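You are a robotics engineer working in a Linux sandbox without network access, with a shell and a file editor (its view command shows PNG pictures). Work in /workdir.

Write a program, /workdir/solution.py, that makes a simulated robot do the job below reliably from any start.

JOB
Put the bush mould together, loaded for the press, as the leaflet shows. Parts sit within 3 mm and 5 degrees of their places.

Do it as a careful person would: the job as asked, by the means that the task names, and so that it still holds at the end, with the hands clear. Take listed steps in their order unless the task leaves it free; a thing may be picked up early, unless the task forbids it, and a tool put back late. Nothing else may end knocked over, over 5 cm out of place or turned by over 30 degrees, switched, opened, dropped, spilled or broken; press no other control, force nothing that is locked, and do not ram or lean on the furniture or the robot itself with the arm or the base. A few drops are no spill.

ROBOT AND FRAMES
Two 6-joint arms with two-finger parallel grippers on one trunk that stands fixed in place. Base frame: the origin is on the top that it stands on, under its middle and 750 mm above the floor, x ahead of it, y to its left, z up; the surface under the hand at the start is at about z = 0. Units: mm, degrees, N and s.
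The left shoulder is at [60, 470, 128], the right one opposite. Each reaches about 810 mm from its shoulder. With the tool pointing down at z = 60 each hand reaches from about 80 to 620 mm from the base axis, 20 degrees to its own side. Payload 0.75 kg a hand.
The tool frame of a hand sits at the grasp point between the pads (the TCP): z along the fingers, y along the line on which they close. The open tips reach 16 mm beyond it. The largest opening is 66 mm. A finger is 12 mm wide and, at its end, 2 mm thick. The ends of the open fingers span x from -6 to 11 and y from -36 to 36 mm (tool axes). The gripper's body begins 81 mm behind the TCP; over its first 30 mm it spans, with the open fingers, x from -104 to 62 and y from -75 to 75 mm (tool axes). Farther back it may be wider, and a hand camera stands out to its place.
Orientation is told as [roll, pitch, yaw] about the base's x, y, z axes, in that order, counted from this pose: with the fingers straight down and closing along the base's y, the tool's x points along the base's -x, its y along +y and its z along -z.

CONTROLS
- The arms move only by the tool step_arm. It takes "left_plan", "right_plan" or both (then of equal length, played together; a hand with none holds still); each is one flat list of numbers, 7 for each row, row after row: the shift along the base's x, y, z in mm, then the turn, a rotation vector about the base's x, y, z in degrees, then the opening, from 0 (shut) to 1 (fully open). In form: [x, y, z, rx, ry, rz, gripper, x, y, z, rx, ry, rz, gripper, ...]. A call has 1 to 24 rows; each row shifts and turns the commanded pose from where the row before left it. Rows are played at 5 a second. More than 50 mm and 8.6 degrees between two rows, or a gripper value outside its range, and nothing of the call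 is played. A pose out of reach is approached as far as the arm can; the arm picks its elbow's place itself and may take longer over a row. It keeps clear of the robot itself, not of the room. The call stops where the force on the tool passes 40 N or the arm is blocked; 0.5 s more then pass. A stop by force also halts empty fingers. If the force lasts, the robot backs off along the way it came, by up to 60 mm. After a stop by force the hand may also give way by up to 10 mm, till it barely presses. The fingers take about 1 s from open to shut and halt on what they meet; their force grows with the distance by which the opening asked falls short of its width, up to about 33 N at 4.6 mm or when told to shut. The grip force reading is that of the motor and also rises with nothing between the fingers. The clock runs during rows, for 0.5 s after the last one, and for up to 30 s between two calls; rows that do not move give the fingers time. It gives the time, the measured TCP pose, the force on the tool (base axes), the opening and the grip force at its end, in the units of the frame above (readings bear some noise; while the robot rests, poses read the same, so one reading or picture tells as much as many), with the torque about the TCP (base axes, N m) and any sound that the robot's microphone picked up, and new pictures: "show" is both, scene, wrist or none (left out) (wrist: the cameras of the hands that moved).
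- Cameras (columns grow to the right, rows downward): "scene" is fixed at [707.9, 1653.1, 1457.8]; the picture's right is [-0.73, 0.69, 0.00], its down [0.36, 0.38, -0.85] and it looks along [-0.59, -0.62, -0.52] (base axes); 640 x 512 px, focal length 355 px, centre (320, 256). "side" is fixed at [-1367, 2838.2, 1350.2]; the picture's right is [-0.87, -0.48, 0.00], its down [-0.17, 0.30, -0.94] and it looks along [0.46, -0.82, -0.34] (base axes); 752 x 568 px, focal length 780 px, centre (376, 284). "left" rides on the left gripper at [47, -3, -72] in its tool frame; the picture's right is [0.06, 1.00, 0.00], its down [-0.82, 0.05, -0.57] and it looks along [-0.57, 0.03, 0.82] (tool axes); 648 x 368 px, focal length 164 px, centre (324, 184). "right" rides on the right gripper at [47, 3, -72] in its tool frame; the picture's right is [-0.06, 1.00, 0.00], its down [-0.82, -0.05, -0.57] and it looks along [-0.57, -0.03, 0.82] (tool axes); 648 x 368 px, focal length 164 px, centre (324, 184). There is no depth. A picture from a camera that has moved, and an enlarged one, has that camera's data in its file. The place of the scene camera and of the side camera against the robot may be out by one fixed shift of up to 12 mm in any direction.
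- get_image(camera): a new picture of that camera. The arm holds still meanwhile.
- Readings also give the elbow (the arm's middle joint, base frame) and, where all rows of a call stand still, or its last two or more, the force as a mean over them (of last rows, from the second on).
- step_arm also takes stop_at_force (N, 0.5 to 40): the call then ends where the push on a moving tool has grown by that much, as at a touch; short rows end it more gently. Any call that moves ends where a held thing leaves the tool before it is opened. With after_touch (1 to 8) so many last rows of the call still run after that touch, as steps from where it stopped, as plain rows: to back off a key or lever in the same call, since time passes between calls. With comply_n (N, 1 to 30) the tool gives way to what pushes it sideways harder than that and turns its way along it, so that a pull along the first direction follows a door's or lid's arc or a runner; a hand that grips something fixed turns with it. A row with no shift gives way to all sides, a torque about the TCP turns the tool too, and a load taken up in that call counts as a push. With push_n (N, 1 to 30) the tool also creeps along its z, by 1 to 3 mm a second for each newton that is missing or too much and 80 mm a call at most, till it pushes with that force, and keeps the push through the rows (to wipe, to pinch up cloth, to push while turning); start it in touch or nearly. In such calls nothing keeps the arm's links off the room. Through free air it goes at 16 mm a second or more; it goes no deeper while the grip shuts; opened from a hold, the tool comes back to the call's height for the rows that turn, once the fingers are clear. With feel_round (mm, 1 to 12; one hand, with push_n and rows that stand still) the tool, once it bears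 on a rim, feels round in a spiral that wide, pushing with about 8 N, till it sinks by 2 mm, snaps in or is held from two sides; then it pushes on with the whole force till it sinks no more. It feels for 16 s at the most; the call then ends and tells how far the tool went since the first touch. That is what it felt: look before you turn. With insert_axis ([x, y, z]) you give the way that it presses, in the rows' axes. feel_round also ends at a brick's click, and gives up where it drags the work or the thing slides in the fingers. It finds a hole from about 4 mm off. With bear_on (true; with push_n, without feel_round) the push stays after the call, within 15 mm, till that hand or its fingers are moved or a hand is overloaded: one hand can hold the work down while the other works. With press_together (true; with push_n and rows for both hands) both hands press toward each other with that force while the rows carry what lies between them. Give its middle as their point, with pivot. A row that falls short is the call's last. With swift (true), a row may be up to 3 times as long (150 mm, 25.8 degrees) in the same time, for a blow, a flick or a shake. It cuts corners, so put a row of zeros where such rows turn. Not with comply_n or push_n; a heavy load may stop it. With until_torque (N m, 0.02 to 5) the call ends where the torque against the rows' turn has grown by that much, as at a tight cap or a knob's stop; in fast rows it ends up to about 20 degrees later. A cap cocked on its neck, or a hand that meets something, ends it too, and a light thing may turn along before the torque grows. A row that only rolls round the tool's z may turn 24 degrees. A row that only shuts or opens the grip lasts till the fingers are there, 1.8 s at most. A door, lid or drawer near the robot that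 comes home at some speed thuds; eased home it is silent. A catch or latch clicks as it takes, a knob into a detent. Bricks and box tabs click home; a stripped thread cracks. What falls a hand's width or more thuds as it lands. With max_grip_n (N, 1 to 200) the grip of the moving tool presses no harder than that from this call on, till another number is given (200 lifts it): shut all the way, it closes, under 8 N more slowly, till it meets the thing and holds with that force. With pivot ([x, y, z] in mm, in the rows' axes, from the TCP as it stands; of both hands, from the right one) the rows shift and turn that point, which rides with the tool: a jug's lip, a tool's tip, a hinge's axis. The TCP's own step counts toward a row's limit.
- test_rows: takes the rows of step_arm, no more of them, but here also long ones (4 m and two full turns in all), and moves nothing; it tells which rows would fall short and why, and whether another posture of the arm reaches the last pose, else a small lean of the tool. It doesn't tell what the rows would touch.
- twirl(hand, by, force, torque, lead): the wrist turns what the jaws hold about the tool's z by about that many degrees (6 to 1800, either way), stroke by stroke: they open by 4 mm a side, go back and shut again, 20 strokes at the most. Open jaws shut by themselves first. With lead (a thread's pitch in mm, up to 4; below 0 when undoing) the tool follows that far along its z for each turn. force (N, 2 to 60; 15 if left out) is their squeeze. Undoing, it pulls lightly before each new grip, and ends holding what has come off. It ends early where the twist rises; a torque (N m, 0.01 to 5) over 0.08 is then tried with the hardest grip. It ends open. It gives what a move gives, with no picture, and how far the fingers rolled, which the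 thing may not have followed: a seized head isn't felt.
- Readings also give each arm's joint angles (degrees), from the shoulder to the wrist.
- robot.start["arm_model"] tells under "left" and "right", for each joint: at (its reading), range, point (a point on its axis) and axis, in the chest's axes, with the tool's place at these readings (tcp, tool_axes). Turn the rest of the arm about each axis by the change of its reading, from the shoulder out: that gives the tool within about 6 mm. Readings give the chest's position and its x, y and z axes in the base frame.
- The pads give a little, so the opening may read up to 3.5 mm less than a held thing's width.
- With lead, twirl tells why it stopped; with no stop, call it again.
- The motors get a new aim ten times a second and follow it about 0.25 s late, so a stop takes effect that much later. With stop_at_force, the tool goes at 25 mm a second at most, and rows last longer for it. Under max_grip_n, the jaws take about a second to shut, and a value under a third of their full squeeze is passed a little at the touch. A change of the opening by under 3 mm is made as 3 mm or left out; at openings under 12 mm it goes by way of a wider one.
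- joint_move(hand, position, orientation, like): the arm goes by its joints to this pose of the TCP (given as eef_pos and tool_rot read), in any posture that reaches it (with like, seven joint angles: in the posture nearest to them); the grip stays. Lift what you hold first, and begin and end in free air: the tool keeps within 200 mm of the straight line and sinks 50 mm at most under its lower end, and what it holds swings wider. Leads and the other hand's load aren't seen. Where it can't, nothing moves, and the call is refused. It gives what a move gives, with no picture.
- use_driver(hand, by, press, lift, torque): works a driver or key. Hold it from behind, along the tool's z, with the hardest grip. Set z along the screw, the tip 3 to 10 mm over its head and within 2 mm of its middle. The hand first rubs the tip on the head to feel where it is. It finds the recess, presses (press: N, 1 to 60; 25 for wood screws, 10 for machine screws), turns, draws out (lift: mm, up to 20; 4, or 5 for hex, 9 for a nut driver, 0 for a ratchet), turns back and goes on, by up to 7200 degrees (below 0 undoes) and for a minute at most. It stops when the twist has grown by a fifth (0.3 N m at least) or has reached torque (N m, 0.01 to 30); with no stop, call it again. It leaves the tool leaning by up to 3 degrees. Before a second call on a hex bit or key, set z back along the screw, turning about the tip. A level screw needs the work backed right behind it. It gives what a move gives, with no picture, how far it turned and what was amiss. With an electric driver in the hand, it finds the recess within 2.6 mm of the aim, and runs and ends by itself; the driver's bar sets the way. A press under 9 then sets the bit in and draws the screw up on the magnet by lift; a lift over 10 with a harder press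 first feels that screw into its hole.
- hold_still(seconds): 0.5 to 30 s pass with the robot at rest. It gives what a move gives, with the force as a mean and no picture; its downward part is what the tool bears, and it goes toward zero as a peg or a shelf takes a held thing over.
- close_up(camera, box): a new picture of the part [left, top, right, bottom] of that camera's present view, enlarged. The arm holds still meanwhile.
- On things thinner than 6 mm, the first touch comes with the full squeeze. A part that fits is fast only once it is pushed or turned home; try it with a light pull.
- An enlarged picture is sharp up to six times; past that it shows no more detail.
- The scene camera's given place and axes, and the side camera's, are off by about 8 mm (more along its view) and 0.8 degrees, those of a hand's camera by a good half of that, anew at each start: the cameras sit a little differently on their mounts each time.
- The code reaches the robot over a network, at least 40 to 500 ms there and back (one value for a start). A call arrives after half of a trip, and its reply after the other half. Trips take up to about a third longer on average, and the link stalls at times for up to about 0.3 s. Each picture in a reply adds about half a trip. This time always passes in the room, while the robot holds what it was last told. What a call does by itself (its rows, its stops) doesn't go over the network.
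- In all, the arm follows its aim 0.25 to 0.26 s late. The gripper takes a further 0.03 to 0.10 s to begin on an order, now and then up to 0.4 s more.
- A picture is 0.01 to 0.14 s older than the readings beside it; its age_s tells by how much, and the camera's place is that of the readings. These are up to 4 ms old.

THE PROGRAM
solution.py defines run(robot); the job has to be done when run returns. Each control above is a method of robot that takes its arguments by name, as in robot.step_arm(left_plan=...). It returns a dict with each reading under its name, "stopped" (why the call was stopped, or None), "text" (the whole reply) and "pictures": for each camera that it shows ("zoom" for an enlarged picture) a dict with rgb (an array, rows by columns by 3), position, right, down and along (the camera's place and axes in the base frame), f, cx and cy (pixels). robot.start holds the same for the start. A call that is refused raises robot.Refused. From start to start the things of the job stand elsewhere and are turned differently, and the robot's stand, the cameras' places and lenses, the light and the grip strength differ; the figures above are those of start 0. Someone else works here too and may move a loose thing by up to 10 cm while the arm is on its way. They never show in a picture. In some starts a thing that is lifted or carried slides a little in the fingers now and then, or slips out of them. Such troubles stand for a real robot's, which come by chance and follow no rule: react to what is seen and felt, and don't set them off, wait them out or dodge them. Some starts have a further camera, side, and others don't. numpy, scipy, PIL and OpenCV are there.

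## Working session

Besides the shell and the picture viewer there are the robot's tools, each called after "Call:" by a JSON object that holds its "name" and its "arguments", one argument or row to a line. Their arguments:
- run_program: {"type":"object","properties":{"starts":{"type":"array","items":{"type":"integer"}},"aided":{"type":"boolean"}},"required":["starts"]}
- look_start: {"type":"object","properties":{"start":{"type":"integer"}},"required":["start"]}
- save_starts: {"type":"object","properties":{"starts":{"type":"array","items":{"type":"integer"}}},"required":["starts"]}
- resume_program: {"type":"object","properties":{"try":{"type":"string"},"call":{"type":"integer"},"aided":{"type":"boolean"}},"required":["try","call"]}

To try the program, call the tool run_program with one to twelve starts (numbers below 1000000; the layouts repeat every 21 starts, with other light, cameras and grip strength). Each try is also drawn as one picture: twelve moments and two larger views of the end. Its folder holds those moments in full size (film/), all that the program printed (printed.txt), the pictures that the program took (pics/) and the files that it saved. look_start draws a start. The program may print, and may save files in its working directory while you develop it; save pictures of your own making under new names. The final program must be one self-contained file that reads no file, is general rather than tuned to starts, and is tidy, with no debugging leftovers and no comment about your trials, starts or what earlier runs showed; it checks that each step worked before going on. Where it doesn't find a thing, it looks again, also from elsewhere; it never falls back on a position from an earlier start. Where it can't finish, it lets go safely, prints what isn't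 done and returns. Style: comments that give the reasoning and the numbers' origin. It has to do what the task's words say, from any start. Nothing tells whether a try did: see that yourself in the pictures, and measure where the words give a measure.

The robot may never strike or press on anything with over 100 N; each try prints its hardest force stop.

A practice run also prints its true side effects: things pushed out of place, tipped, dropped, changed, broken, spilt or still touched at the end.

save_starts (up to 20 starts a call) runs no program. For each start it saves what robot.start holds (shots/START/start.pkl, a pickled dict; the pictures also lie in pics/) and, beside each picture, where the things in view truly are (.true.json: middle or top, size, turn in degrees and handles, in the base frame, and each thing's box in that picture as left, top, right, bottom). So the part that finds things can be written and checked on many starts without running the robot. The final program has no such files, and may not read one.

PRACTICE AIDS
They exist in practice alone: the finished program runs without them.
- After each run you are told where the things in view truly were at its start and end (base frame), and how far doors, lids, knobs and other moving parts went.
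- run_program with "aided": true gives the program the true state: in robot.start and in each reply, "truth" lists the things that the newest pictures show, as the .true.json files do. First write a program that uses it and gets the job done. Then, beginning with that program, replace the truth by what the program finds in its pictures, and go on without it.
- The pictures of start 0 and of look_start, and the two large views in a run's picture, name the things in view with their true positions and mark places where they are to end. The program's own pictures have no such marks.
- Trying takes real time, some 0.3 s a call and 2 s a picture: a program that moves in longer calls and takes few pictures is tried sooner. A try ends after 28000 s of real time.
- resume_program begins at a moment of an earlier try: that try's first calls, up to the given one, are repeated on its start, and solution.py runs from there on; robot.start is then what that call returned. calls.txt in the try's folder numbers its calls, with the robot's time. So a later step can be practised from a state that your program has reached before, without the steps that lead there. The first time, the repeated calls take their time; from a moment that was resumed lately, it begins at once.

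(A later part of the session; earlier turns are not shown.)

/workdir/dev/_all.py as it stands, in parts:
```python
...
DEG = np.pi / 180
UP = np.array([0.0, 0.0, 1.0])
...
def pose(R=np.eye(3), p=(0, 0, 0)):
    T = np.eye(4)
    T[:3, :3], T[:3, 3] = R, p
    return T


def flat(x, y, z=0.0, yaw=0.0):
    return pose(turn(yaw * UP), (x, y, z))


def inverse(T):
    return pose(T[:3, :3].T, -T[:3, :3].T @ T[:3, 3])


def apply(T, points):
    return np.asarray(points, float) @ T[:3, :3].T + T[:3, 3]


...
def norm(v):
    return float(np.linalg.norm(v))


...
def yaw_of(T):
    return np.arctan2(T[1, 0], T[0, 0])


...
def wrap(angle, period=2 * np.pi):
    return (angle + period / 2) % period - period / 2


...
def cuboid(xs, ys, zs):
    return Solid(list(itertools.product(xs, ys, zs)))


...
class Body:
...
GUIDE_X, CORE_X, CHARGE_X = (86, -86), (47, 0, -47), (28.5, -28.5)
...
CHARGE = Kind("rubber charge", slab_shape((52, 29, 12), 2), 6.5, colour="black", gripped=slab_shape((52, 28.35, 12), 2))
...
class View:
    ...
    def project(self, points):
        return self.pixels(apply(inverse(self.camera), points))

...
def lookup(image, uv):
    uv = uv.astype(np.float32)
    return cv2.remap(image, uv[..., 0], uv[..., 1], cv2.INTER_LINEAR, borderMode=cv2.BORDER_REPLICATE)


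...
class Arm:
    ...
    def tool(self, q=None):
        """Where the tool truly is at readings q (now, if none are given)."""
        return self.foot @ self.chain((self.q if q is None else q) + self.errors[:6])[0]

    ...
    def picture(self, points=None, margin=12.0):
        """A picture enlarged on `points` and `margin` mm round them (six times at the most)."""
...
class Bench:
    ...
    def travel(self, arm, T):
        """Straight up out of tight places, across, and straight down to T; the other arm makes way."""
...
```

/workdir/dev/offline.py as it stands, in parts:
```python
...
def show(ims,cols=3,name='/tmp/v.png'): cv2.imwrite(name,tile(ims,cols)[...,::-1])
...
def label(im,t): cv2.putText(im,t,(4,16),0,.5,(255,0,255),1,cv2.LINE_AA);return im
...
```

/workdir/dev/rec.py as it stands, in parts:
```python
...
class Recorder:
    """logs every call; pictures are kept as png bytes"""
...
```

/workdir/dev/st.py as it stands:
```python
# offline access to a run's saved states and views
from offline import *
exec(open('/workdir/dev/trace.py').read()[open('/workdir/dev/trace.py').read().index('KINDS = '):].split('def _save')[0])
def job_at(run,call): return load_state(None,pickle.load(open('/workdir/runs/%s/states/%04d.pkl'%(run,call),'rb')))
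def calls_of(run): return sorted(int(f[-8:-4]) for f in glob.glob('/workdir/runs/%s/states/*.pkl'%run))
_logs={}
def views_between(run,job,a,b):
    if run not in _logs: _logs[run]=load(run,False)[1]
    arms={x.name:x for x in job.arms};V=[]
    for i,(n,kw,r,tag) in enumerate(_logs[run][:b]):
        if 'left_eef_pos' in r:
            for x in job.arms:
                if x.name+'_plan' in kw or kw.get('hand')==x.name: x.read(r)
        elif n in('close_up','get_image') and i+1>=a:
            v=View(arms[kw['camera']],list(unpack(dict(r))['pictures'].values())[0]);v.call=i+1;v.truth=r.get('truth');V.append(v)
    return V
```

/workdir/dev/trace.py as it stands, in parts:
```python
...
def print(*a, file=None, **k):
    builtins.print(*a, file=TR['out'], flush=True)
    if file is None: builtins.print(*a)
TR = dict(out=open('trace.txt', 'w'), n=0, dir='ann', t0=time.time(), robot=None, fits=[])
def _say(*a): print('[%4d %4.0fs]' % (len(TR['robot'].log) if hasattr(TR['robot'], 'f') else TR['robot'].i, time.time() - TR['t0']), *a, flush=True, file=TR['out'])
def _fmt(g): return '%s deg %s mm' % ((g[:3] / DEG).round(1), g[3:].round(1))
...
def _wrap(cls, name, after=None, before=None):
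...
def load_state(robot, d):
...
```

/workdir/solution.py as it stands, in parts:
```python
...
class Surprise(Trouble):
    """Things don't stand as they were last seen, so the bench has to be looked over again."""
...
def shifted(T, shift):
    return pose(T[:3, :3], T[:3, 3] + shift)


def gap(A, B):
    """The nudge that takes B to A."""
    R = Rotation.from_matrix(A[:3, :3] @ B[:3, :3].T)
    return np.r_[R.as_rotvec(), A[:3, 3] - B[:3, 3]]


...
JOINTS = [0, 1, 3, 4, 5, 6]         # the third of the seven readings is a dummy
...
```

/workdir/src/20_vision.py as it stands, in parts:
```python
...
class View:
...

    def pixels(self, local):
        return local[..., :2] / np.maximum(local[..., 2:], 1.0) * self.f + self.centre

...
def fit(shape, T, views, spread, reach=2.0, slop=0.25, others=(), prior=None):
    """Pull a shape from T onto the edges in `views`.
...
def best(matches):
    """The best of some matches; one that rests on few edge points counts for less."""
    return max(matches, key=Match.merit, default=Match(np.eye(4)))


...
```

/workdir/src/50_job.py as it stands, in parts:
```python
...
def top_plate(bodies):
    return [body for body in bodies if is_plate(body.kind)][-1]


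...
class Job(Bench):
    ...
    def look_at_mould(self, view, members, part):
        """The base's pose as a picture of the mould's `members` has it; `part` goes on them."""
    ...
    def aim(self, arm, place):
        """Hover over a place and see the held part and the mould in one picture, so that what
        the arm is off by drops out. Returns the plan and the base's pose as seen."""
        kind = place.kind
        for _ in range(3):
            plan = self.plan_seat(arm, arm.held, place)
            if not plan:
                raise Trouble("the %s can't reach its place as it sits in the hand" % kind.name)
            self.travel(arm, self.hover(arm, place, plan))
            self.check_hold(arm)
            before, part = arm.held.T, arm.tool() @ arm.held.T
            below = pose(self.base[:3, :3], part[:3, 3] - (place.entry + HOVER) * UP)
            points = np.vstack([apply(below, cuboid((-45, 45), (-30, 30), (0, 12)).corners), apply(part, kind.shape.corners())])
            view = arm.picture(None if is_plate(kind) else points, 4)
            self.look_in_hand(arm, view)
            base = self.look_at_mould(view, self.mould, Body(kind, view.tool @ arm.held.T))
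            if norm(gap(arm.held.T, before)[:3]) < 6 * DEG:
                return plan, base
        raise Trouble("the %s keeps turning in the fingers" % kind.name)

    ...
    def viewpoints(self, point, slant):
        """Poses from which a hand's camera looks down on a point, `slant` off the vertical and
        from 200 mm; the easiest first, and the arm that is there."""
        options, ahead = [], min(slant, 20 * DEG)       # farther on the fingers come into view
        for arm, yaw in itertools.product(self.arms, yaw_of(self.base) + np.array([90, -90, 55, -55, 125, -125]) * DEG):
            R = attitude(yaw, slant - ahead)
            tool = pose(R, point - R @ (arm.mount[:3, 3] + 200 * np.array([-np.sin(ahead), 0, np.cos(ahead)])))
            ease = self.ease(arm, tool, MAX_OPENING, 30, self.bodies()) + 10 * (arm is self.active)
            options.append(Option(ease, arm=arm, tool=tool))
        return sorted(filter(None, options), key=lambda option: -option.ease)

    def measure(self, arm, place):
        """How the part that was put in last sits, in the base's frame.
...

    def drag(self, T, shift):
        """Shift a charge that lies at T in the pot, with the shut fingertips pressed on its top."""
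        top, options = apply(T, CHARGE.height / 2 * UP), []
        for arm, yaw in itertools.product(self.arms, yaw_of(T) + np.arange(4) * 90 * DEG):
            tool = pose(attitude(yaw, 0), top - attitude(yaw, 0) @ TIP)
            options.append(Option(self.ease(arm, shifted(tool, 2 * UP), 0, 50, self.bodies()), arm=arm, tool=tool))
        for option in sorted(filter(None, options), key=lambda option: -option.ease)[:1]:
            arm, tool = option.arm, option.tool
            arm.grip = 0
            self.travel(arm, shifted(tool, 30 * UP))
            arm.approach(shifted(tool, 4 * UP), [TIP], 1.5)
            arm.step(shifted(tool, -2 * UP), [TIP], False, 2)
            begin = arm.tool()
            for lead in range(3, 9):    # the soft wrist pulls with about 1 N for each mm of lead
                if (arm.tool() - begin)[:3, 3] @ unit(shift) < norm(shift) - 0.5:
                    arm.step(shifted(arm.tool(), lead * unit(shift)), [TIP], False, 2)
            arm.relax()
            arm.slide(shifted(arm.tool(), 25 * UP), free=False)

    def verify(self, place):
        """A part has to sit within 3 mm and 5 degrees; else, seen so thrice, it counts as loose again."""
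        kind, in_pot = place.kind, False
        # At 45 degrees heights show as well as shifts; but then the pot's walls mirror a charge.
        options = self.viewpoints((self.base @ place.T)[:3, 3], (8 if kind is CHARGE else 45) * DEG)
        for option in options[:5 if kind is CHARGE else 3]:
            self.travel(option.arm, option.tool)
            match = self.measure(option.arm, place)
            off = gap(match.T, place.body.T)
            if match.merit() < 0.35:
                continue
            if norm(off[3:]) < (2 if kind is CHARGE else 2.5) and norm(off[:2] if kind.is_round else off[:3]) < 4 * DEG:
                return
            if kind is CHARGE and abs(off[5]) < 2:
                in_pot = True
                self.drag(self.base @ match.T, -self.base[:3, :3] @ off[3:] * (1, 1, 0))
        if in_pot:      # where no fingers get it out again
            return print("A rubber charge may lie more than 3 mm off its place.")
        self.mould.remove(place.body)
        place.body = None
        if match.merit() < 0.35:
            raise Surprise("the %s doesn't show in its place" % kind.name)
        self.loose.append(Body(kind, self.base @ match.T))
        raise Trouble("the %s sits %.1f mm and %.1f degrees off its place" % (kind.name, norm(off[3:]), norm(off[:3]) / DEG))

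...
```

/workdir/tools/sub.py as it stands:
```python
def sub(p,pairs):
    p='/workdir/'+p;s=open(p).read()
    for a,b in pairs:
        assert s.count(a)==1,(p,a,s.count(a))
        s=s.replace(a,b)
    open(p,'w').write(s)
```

View /tmp/v.png

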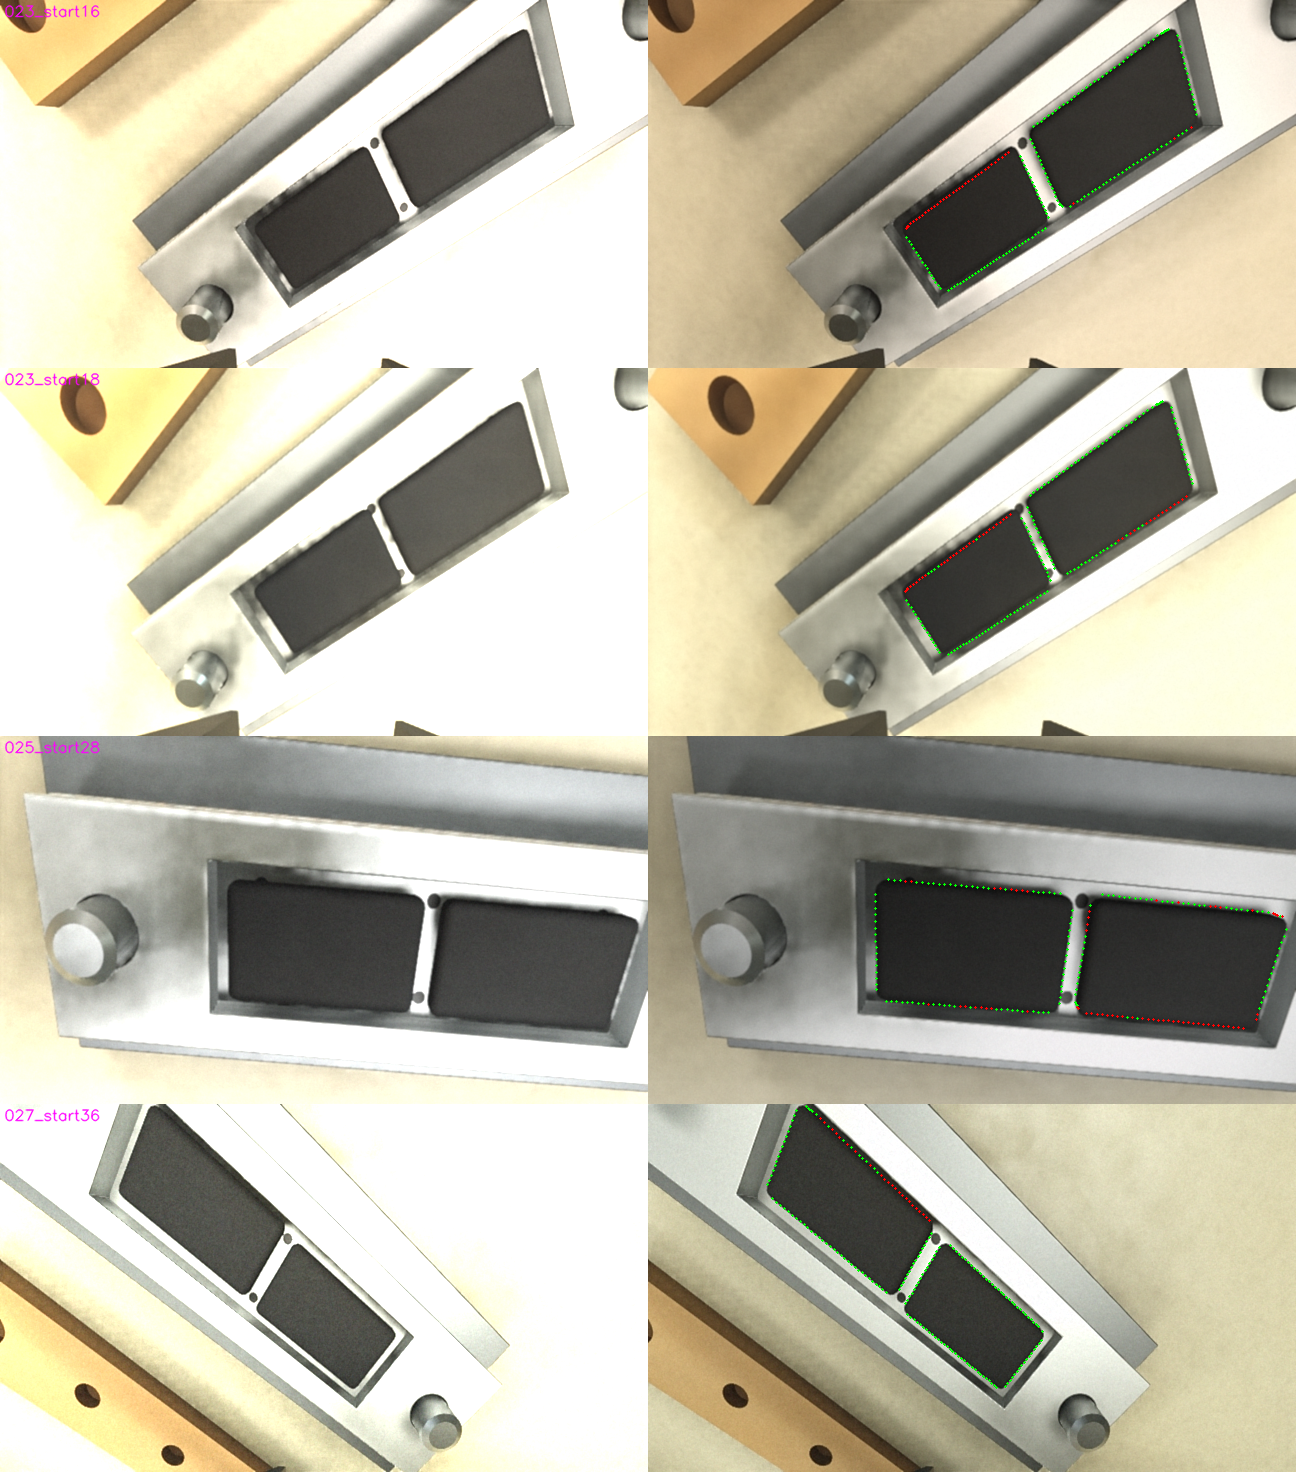

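```bash
cd /workdir; cp -r src dev/src_028; cd tools; python3 - <<'E'
from sub import sub
sub('src/20_vision.py',[
("""    def pixels(self, local):
""","""    def align(self, seen, known):
        \"\"\"Take it that the camera is off, where it has a thing at `seen` that stands at `known`.\"\"\"
        self.tool, self.camera = (known @ inverse(seen) @ T for T in (self.tool, self.camera))

    def pixels(self, local):
""")])
sub('src/50_job.py',[
('''    def drag(self, T, shift):
        """Shift a charge that lies at T in the pot, with the shut fingertips pressed on its top."""
        top, options = apply(T, CHARGE.height / 2 * UP), []
''','''    def measure_charges(self):
        """Where each charge in the pot lies, and where it belongs.

        From one side the pot's dark walls can pass for a charge's edge, so it is seen from two.
        """
        members = [body for body in self.mould if body.kind is not CHARGE]
        base, views = self.base, []
        seats = [base @ body.T for body in self.mould if body.kind is CHARGE]
        pot = apply(base @ top_plate(members).T, cuboid((-65, 65), (-28, 28), (0, 10)).corners)
        options = self.viewpoints(pot.mean(0), 8 * DEG)
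        opposite = max(options, key=lambda option: option.ease - 10 * option.tool[:3, 0] @ options[0].tool[:3, 0])
        for option in (options[0], opposite):
            self.travel(option.arm, option.tool)
            views.append(option.arm.picture(pot, 6))
            views[-1].align(self.look_at_mould(views[-1], members, Body(CHARGE, seats[-1])), base)
        others, spread = [Body(body.kind, base @ body.T) for body in members], np.r_[np.array([0.4, 0.4, 4]) * DEG, 2.5, 2.5, 0.5]
        # The pot leaves a charge 5 mm of play lengthwise and 4 mm across.
        starts = [flat(x, y) for x in (-5, -2.5, 0, 2.5, 5) for y in (-3, 0, 3)]
        return [(best(fit(CHARGE.shape, seat @ start, views, spread, 1.5, 0.25, others) for start in starts).T, seat)
                for seat in seats]

    def centre_charges(self):
        """Letting go of one charge can shift the other, so each time all are measured.

        They are brought to within 1.8 of the 3 mm allowed, since the plunger plate may still
        shift the pot. One that lies askew is dragged by the end that is farther off.
        """
        for _ in range(8):
            pulls = []
            for T, seat in self.measure_charges():
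                askew = abs(wrap(yaw_of(T) - yaw_of(seat))) > 3.5 * DEG
                for point in [(x, 0, CHARGE.height / 2) for x in ((-18, 18) if askew else (0,))]:
                    shift = (apply(seat, point) - apply(T, point)) * (1, 1, 0)
                    if askew or norm(shift) > 1.8:
                        pulls.append((T @ pose(p=point), shift))
            if not pulls:
                return
            self.drag(*max(pulls, key=lambda pull: norm(pull[1])))
        print("A rubber charge may lie more than 3 mm or 5 degrees off its place.")

    def drag(self, T, shift):
        """Shift a charge in the pot, with the shut fingertips pressed on its top at T."""
        top, options = T[:3, 3], []
'''),
("""        kind, in_pot = place.kind, False
""","""        kind = place.kind
"""),
("""        options = self.viewpoints((self.base @ place.T)[:3, 3], (8 if kind is CHARGE else 45) * DEG)
        for option in options[:5 if kind is CHARGE else 3]:
""","""        for option in self.viewpoints((self.base @ place.T)[:3, 3], (8 if kind is CHARGE else 45) * DEG)[:3]:
"""),
("""            if norm(off[3:]) < (2 if kind is CHARGE else 2.5) and norm(off[:2] if kind.is_round else off[:3]) < 4 * DEG:
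                return
            if kind is CHARGE and abs(off[5]) < 2:
                in_pot = True
                self.drag(self.base @ match.T, -self.base[:3, :3] @ off[3:] * (1, 1, 0))
        if in_pot:      # where no fingers get it out again
            return print("A rubber charge may lie more than 3 mm off its place.")
""","""            if kind is CHARGE and abs(off[5]) < 2:      # on the pot's floor no fingers get round it again
                return self.centre_charges()
            if norm(off[3:]) < 2.5 and norm(off[:2] if kind.is_round else off[:3]) < 4 * DEG:
                return
"""),
])
E
cd /workdir; cat resume.sh; cat dev/tail_resume.py; cat dev/rec.py
```

```text
#!/bin/bash
# resume.sh RUN:CALL ... : dev build that goes on from whichever saved state fits robot.start (else runs from the start)
cd /workdir
(cat src/[0-9]*.py dev/rec.py dev/trace.py; echo "_run = run"; echo "STATES = ["
for x in "$@"; do echo "'$(base64 -w0 runs/${x%%:*}/states/$(printf %04d ${x##*:}).pkl)',"; done; echo "]"; cat dev/tail_resume.py) > solution.py
python3 -m py_compile solution.py && rm -rf __pycache__ && wc -l solution.py
def run(robot):
    robot = TR['robot'] = Recorder(robot); TR['t0'] = time.time()
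    import base64
    st = robot.start

    if st.get('time_s', 99) > 1:
        states = [pickle.loads(base64.b64decode(s)) for s in STATES]
        if 'left_joint angles' in st:
            state = min(states, key=lambda d: sum(norm(a['q'] / DEG - np.array(st[a['name'] + '_joint angles'])[JOINTS]) for a in d['arms']))
        else: state = states[0]
        job = load_state(robot, state)
        Job.__new__ = lambda cls, *a: job
        Job.__init__ = lambda s, r: None
        Job.calibrate = lambda s: None
    try: _run(robot)
    except Exception: traceback.print_exc(); print(traceback.format_exc())
    _say('end')

# ================================================================ dev only
import pickle, time, traceback, os
np.set_printoptions(precision=2, suppress=True, linewidth=200)
class Recorder:
    """logs every call; pictures are kept as png bytes"""
    def __init__(s, robot):
        s._r = robot; s.start = robot.start; s.Refused = robot.Refused; s.log = []; s.truth = robot.start.get('truth'); s.tag = ''
        s.f = open('log.pkl', 'wb'); pickle.dump(s.pack(robot.start), s.f)
    def pack(s, r):
        r = dict(r)
        if r.get('pictures'):
            r['pictures'] = {k: dict(v, rgb=cv2.imencode('.png', np.asarray(v['rgb']))[1]) for k, v in r['pictures'].items()}
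        return r
    def __getattr__(s, name):
        def call(**kw):
            r = getattr(s._r, name)(**kw)
            s.last = r; s.log.append(name)
            if r.get('truth') is not None: s.truth = r['truth']
            pickle.dump((name, kw, s.pack(r), s.tag), s.f); s.f.flush()
            return r
        return call
```

```bash
cd /workdir/tools; python3 - <<'E'
from sub import sub
sub('src/50_job.py',[
("""        return sorted(filter(None, options), key=lambda option: -option.ease)

    def measure(""","""        if not any(options):
            raise Surprise("neither camera gets a view of the mould")
        return sorted(filter(None, options), key=lambda option: -option.ease)

    def measure("""),
])
E
cd /workdir; cat >> dev/trace.py <<'E'
def _ch(s, r, c):
    t = TR['robot'].truth if hasattr(TR['robot'], 'f') else None; t = (t['things'] if isinstance(t, dict) else t) or []
    pot = [x for x in t if x['name'] == 'pot plate']
    true = [(apply(inverse(flat(*pot[0]['centre'][:2], 0, yaw_of(s.base))), x['centre'])[:2].round(1).tolist(), float(np.round(wrap(x['yaw'] - yaw_of(s.base) / DEG, 180), 1))) for x in t if x['name'] == 'rubber charge' and x['centre'][2] > 50] if pot else ''
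    TR['fits'] = []
    _say('  CHARGES', [_fmt(gap(inverse(s.base) @ T, inverse(s.base) @ seat)) for T, seat in r], 'true', true)
_wrap(Job, 'measure_charges', _ch)
_wrap(Job, 'drag', lambda s, r, c, T, d: _say('  dragged', (s.base[:3, :3].T @ d).round(1)))
E
cat > dev/tail_drag.py <<'E'
def run(robot):
    robot = TR['robot'] = Recorder(robot); TR['t0'] = time.time()
    import base64
    st = robot.start; states = [pickle.loads(base64.b64decode(s)) for s in STATES]
    job = load_state(robot, min(states, key=lambda d: sum(norm(a['q'] / DEG - np.array(st[a['name'] + '_joint angles'])[JOINTS]) for a in d['arms'])))
    a, b = [x for x in job.mould if x.kind is CHARGE]; A, B = a.T, b.T
    try:
        job.centre_charges()
        for da, db, ya in (((3.5, 0, 0), (0, 2.8, 0), 0), ((0, 0, 0), (0, 0, 0), 0), ((-2, -2.5, 0), (-3.5, 0, 0), 0), ((0, 0, 0), (0, 0, 0), 6), ((0, 0, 0), (0, 0, 0), 0)):
            a.T, b.T = shifted(A, da) @ flat(0, 0, 0, ya * DEG), shifted(B, db); _say('new target', da, db, ya)
            job.centre_charges()
    except Exception: print(traceback.format_exc())
E
cat > drag.sh <<'E'
#!/bin/bash
cd /workdir
(cat src/[0-9]*.py dev/rec.py dev/trace.py; echo "STATES = ["
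for x in "$@"; do echo "'$(base64 -w0 runs/${x%%:*}/states/$(printf %04d ${x##*:}).pkl)',"; done; echo "]"; cat dev/tail_drag.py) > solution.py
python3 -m py_compile solution.py && rm -rf __pycache__ && wc -l solution.py
E
chmod +x drag.sh; for r in 023_start16 023_start18 025_start28; do ls runs/$r/states | tail -1; done
```

```text
0672.pkl
0485.pkl
0781.pkl
```

```bash
cd /workdir; ./drag.sh 023_start16:672 023_start18:485
```

```text
1976 solution.py
```

Call:
{"name": "resume_program", "arguments": {
  "try": "023_start18",
  "call": 485,
  "aided": true
}}

```text
start 18: the program ran to its end; ended at 1633 s after 437 calls; force stops 0; side effects: none; picture: runs/032_start18/film.png
truly, at the start (base frame, mm): mould base middle [310.0, -5.0, 12.0], turned -88.0 degrees; guide pin middle [406.0, 77.0, 50.0], turned -80.0 degrees; guide pin middle [441.0, -128.0, 50.0], turned -80.0 degrees; core pin middle [428.0, 256.0, 20.0], turned -6.0 degrees; inner tube middle [280.0, 242.0, 12.0], turned 132.0 degrees; outer shell middle [197.0, -104.0, 12.0], turned -167.0 degrees; core pin middle [478.0, 161.0, 20.0], turned -158.0 degrees; inner tube middle [317.0, 138.0, 12.0], turned -72.0 degrees; outer shell middle [370.0, 146.0, 12.0], turned -105.0 degrees; core pin middle [231.0, 61.0, 20.0], turned -146.0 degrees; inner tube middle [376.0, 288.0, 12.0], turned -146.0 degrees; outer shell middle [208.0, 217.0, 12.0], turned 12.0 degrees; cavity plate middle [140.0, -288.0, 12.0], turned -157.0 degrees; pot plate middle [319.0, -282.0, 10.0], turned -103.0 degrees; rubber charge middle [154.0, -2.0, 6.0], turned 156.0 degrees; rubber charge middle [135.0, 109.0, 6.0], turned 16.0 degrees
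truly, at the end (base frame, mm): mould base middle [310.0, -5.0, 12.0], turned -88.0 degrees; guide pin middle [308.0, 81.0, 51.0], turned -100.0 degrees; guide pin middle [313.0, -91.0, 51.0], turned -77.0 degrees; core pin middle [310.0, -5.0, 27.0], turned -33.0 degrees; inner tube middle [310.0, -5.0, 36.0], turned 115.0 degrees; outer shell middle [312.0, -51.0, 36.0], turned -147.0 degrees; inner tube middle [309.0, 42.0, 36.0], turned 99.0 degrees; outer shell middle [309.0, 42.0, 36.0], turned -106.0 degrees; inner tube middle [312.0, -52.0, 36.0], turned 156.0 degrees; outer shell middle [310.0, -5.0, 36.0], turned 12.0 degrees; cavity plate middle [311.0, -5.0, 36.0], turned -88.0 degrees; pot plate middle [310.0, -6.0, 58.0], turned -88.0 degrees; rubber charge middle [312.0, -34.0, 58.0], turned -88.0 degrees; rubber charge middle [311.0, 22.0, 58.0], turned 92.0 degrees; plunger plate middle [428.0, -331.0, 11.0], turned -94.0 degrees; pin block middle [424.0, -25.0, 10.0], turned -80.0 degrees
A rubber charge may lie more than 3 mm or 5 degrees off its place.
A rubber charge may lie more than 3 mm or 5 degrees off its place.
```

```bash
cd /workdir; r=$(ls -d runs/* | tail -1); echo $r; grep -v "step off" $r/trace.txt | sed 's/  */ /g' | cut -c1-260
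```

```text
runs/032_start18
[ 4 5s] CHARGES ['[ 0.1 0. -0.3] deg [-0.7 -0.4 0.1] mm', '[ 0. -0. -0.] deg [ 0.4 -1.7 -0. ] mm'] true [([28.0, -0.2], -0.4), ([-27.0, 0.1], -0.4)]
[ 4 5s] new target (3.5, 0, 0) (0, 2.8, 0) 0
[ 8 10s] CHARGES ['[ 0.1 0. -0.4] deg [-4.1 -0.4 0. ] mm', '[ 0.1 -0. -0. ] deg [ 0.5 -4.4 0. ] mm'] true [([28.0, -0.2], -0.4), ([-27.0, 0.1], -0.4)]
[ 21 51s] dragged [-0.5 4.4 0. ]
[ 25 58s] CHARGES ['[ 0.1 -0. -0.4] deg [-4. -0.4 0. ] mm', '[ 0.3 -0. -0.1] deg [1.6 0.2 0.7] mm'] true [([29.0, -1.2], -0.4), ([-25.9, 2.1], -1.4)]
[ 37 102s] dragged [4. 0.4 0. ]
[ 42 109s] CHARGES ['[0.1 0. 0. ] deg [ 1.1 -2. -0.1] mm', '[ 0.5 -0. -0.3] deg [2.9 0.3 1. ] mm'] true [([32.9, -2.4], -0.4), ([-25.9, 3.1], -1.4)]
[ 54 151s] dragged [-2.9 -0.3 0. ]
[ 58 158s] CHARGES ['[0. 0. 0.1] deg [ 0. -2.5 -0.3] mm', '[ 0.1 0. -0.3] deg [-1.6 -0. 0.6] mm'] true [([32.9, -2.4], -0.4), ([-29.0, 1.2], -1.4)]
[ 60 163s] travel off [-0.1 0.3 0.1] deg [-2.1 -0.1 -6.1] mm
[ 71 204s] dragged [-0. 2.5 0. ]
[ 76 211s] CHARGES ['[0.1 0. 0.5] deg [-2.2 0.5 0.3] mm', '[ 0.1 0. -0.6] deg [-1.3 -1.3 0.4] mm'] true [([31.0, -0.3], 0.6), ([-29.0, 1.2], -1.4)]
[ 86 251s] dragged [ 2.2 -0.5 0. ]
[ 90 257s] CHARGES ['[0.1 0. 0.7] deg [-0.2 -0.4 -0. ] mm', '[ 0. 0. -0.7] deg [-0.5 -1.4 0.2] mm'] true [([32.0, -1.3], -0.4), ([-29.0, 1.2], -1.4)]
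[ 90 257s] new target (0, 0, 0) (0, 0, 0) 0
[ 94 262s] CHARGES ['[0.1 0. 0.7] deg [ 3.4 -0.4 0. ] mm', '[ 0. 0. -0.7] deg [-0.4 1.3 0.1] mm'] true [([32.0, -1.3], -0.4), ([-29.0, 1.2], -1.4)]
[ 104 302s] dragged [-3.4 0.4 0. ]
[ 108 309s] CHARGES ['[ 0. -0. 0.4] deg [-0.1 1.4 0.6] mm', '[ 0.1 0. -0.6] deg [-1.2 1.5 0.3] mm'] true [([28.1, 0.8], -0.4), ([-30.0, 1.2], -1.4)]
[ 123 371s] dragged [ 1.2 -1.4 0. ]
[ 127 377s] CHARGES ['[0. 0. 0.3] deg [-0.7 1.4 -0. ] mm', '[ 0.1 -0. -0.3] deg [0.2 3.2 0.2] mm'] true [([28.1, 0.8], -0.4), ([-27.9, 2.2], -0.4)]
[ 138 422s] dragged [-0.2 -3.2 0. ]
[ 142 429s] CHARGES ['[0. 0. 0.3] deg [-0.7 1.4 0.1] mm', '[ 0.2 -0.1 0.4] deg [-3.5 -1.3 0.4] mm'] true [([28.1, 0.8], -0.4), ([-31.1, -1.7], 0.6)]
[ 153 480s] dragged [3.5 1.3 0. ]
[ 157 490s] CHARGES ['[0. 0. 0.4] deg [-0. 1.4 -0.1] mm', '[ 0.1 -0. 0.7] deg [1. 0.8 0.3] mm'] true [([28.1, 1.8], -0.4), ([-27.0, 1.1], 0.6)]
[ 157 490s] new target (-2, -2.5, 0) (-3.5, 0, 0) 0
[ 161 496s] CHARGES ['[0. 0. 0.3] deg [ 2. 3.9 -0.1] mm', '[ 0.1 -0. 0.7] deg [4.6 0.8 0.3] mm'] true [([28.1, 1.8], -0.4), ([-27.0, 1.1], 0.6)]
[ 170 530s] dragged [-4.6 -0.8 0. ]
[ 174 538s] CHARGES ['[-0. 0. 0.3] deg [ 1.5 3.8 -0.2] mm', '[ 0. 0. -0.9] deg [ 0.8 -1.5 0. ] mm'] true [([28.1, 0.8], -0.4), ([-30.1, -0.8], 0.6)]
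[ 189 606s] dragged [-1.5 -3.8 0. ]
[ 193 614s] CHARGES ['[ 0.1 -0. -0.1] deg [1.8 3.4 0.8] mm', '[0.3 0.1 1.2] deg [ 1.7 -0.7 0.8] mm'] true [([28.0, -0.2], -0.4), ([-30.1, -0.8], 0.6)]
[ 206 686s] dragged [-1.8 -3.4 0. ]
[ 210 694s] CHARGES ['[ 0.2 -0.1 -1.1] deg [1.9 2.2 0.7] mm', '[0.2 0.1 1.1] deg [ 1.7 -0.7 0.7] mm'] true [([29.0, -1.2], -1.4), ([-30.1, -0.8], -0.4)]
[ 223 758s] dragged [-1.9 -2.2 0. ]
[ 227 767s] CHARGES ['[ 0.2 -0. -1.4] deg [0.9 2. 0.3] mm', '[0.2 0.1 1.2] deg [ 1.7 -0.7 0.7] mm'] true [([28.0, -1.2], -1.4), ([-30.1, -0.8], -0.4)]
[ 240 849s] dragged [-0.9 -2. 0. ]
[ 244 858s] CHARGES ['[ 0.2 0. -1.5] deg [1.7 0.9 0.6] mm', '[0.3 0.1 1.1] deg [ 1.7 -0.8 0.7] mm'] true [([28.9, -2.2], -2.4), ([-30.1, -0.8], -0.4)]
[ 256 928s] dragged [-1.7 -0.9 0. ]
[ 260 936s] CHARGES ['[ 0.2 -0. -2.3] deg [-1.4 2.2 0.5] mm', '[0.3 0.1 1.1] deg [ 1.3 -0.6 0.7] mm'] true [([26.0, -1.1], -2.4), ([-30.1, -0.8], -0.4)]
[ 268 968s] dragged [ 1.4 -2.2 0. ]
[ 272 975s] CHARGES ['[ 0. 0. -2.1] deg [ 1.3 0. -0.1] mm', '[0.3 0.1 1. ] deg [ 2.1 -0.8 0.7] mm'] true [([26.9, -3.1], -2.4), ([-30.1, -0.8], -0.4)]
[ 274 981s] travel off [-0. 0.8 -0.2] deg [-3.8 0.9 -7.5] mm
[ 287 1061s] dragged [-2.1 0.9 0. ]
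A rubber charge may lie more than 3 mm or 5 degrees off its place.
[ 287 1061s] new target (0, 0, 0) (0, 0, 0) 6
[ 291 1069s] CHARGES ['[-0.1 0. -8.2] deg [-1.5 -2.8 -0.7] mm', '[ 0.2 -0.1 -0.1] deg [-5.2 -1.7 0.2] mm'] true [([26.9, -3.1], -2.4), ([-33.1, -1.6], -0.4)]
[ 291 1069s] dragged [1.4 5.4 0. ]
[ 295 1076s] CHARGES ['[-0.2 0.1 -8. ] deg [-1.4 -2.8 -0.7] mm', '[ 0.2 -0.1 0.1] deg [-5.1 -1.8 -0. ] mm'] true [([26.9, -3.1], -2.4), ([-33.1, -1.6], -0.4)]
[ 295 1076s] dragged [1.3 5.3 0. ]
[ 299 1082s] CHARGES ['[-0.1 0. -8. ] deg [-1.6 -2.7 -0.6] mm', '[ 0.2 -0.1 0. ] deg [-5.3 -1.7 -0. ] mm'] true [([26.9, -3.1], -2.4), ([-33.1, -1.6], -0.4)]
[ 310 1144s] dragged [5.3 1.7 0. ]
[ 314 1153s] CHARGES ['[-0.1 0. -8.1] deg [-0.8 -2.5 -0.3] mm', '[ 0.1 0. -0.1] deg [1. 3.2 0.2] mm'] true [([26.9, -3.1], -2.4), ([-28.0, 1.2], -0.4)]
[ 329 1234s] dragged [0.7 5. 0. ]
[ 334 1245s] CHARGES ['[-0. 0. -3.8] deg [-3.2 1.2 -0.1] mm', '[ 0.1 -0. 0.6] deg [1.2 1.6 0.1] mm'] true [([25.1, 2.0], -0.4), ([-26.9, 2.1], 0.6)]
[ 344 1301s] dragged [ 3.3 -2.3 0. ]
[ 348 1309s] CHARGES ['[ 0.2 -0.1 -7.2] deg [ 1.9 -0.6 0.5] mm', '[0.1 0. 0.6] deg [1.4 1.7 0.2] mm'] true [([29.0, -1.2], -1.4), ([-28.0, 1.2], 0.6)]
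[ 360 1380s] dragged [-2. 2.9 0. ]
[ 365 1391s] CHARGES ['[ 0.3 -0. -5.9] deg [-3.7 3.5 0.9] mm', '[0. 0. 0.7] deg [0.8 1.8 0.1] mm'] true [([25.1, 3.0], -0.4), ([-27.9, 2.2], 0.6)]
[ 375 1435s] dragged [ 3.8 -5.3 0. ]
[ 379 1443s] CHARGES ['[ 0.1 0. -6.4] deg [ 4.5 -1.7 0. ] mm', '[0. 0. 0.7] deg [1.4 1.7 0.2] mm'] true [([31.9, -2.3], -1.4), ([-28.0, 1.2], 0.6)]
[ 390 1498s] dragged [-4.6 3.7 0. ]
A rubber charge may lie more than 3 mm or 5 degrees off its place.
[ 390 1498s] new target (0, 0, 0) (0, 0, 0) 0
[ 395 1507s] CHARGES ['[-0. -0. -0.2] deg [-1.3 1.8 -0. ] mm', '[0. 0. 0.7] deg [0.6 1.8 0.2] mm'] true [([27.1, 1.9], -0.4), ([-26.9, 2.1], 0.6)]
[ 404 1548s] dragged [ 1.4 -1.8 0. ]
[ 408 1555s] CHARGES ['[ 0.1 -0. -0.2] deg [1. 0.9 0.5] mm', '[0. 0. 0.7] deg [1.4 1.7 0.2] mm'] true [([28.1, 0.8], -0.4), ([-27.9, 2.2], -0.4)]
[ 410 1559s] travel off [ 0.1 0.3 -0.2] deg [-1.6 0.9 -6.4] mm
[ 419 1591s] dragged [-1.4 -1.7 0. ]
[ 424 1598s] CHARGES ['[ 0. 0. -0.2] deg [-0.3 0.5 -0.3] mm', '[ 0.1 -0. 0.2] deg [-2.4 -1.6 0. ] mm'] true [([28.0, -0.2], -0.4), ([-31.0, 0.3], -0.4)]
[ 433 1631s] dragged [2.4 1.6 0. ]
[ 437 1638s] CHARGES ['[ 0.1 0. -0.2] deg [0.3 0.7 0. ] mm', '[0.1 0.1 0.6] deg [-0.2 1. 0.9] mm'] true [([28.1, 0.8], -0.4), ([-27.9, 2.2], -0.4)]
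```

```bash
cd /workdir/dev; cat > t34.py <<'E'
from st import *
run='032_start18';job=job_at('023_start18',485)
V=views_between(run,job,0,10**6)
members=[b for b in job.mould if b.kind is not CHARGE];base=job.base;seats=[base@b.T for b in job.mould if b.kind is CHARGE]
ims=[]
for k in (0,16):
  for v in V[k:k+2]:
    v.align(job.look_at_mould(v,members,Body(CHARGE,seats[-1])),base)
    # rectified at the charges' top
    x,y=np.meshgrid(np.arange(-66,66,.1),np.arange(24,-24,-.1));uv=v.project(apply(base,np.dstack([x,y,0*x+63])))
    im=np.clip(255*(lookup(v.rgb.astype(np.float32),uv)/255)**.6,0,255).astype(np.uint8)
    for cx in CHARGE_X: cv2.rectangle(im,(int((cx-26+66)*10),int((24-14.5)*10)),(int((cx+26+66)*10),int((24+14.5)*10)),(255,255,0),1)
    ims.append(label(im,'%d cam %s'%(v.call,apply(inverse(base),v.camera[:3,3]).round())))
show(ims,1)
E
python3 t34.py
```

```text
(no output)
```

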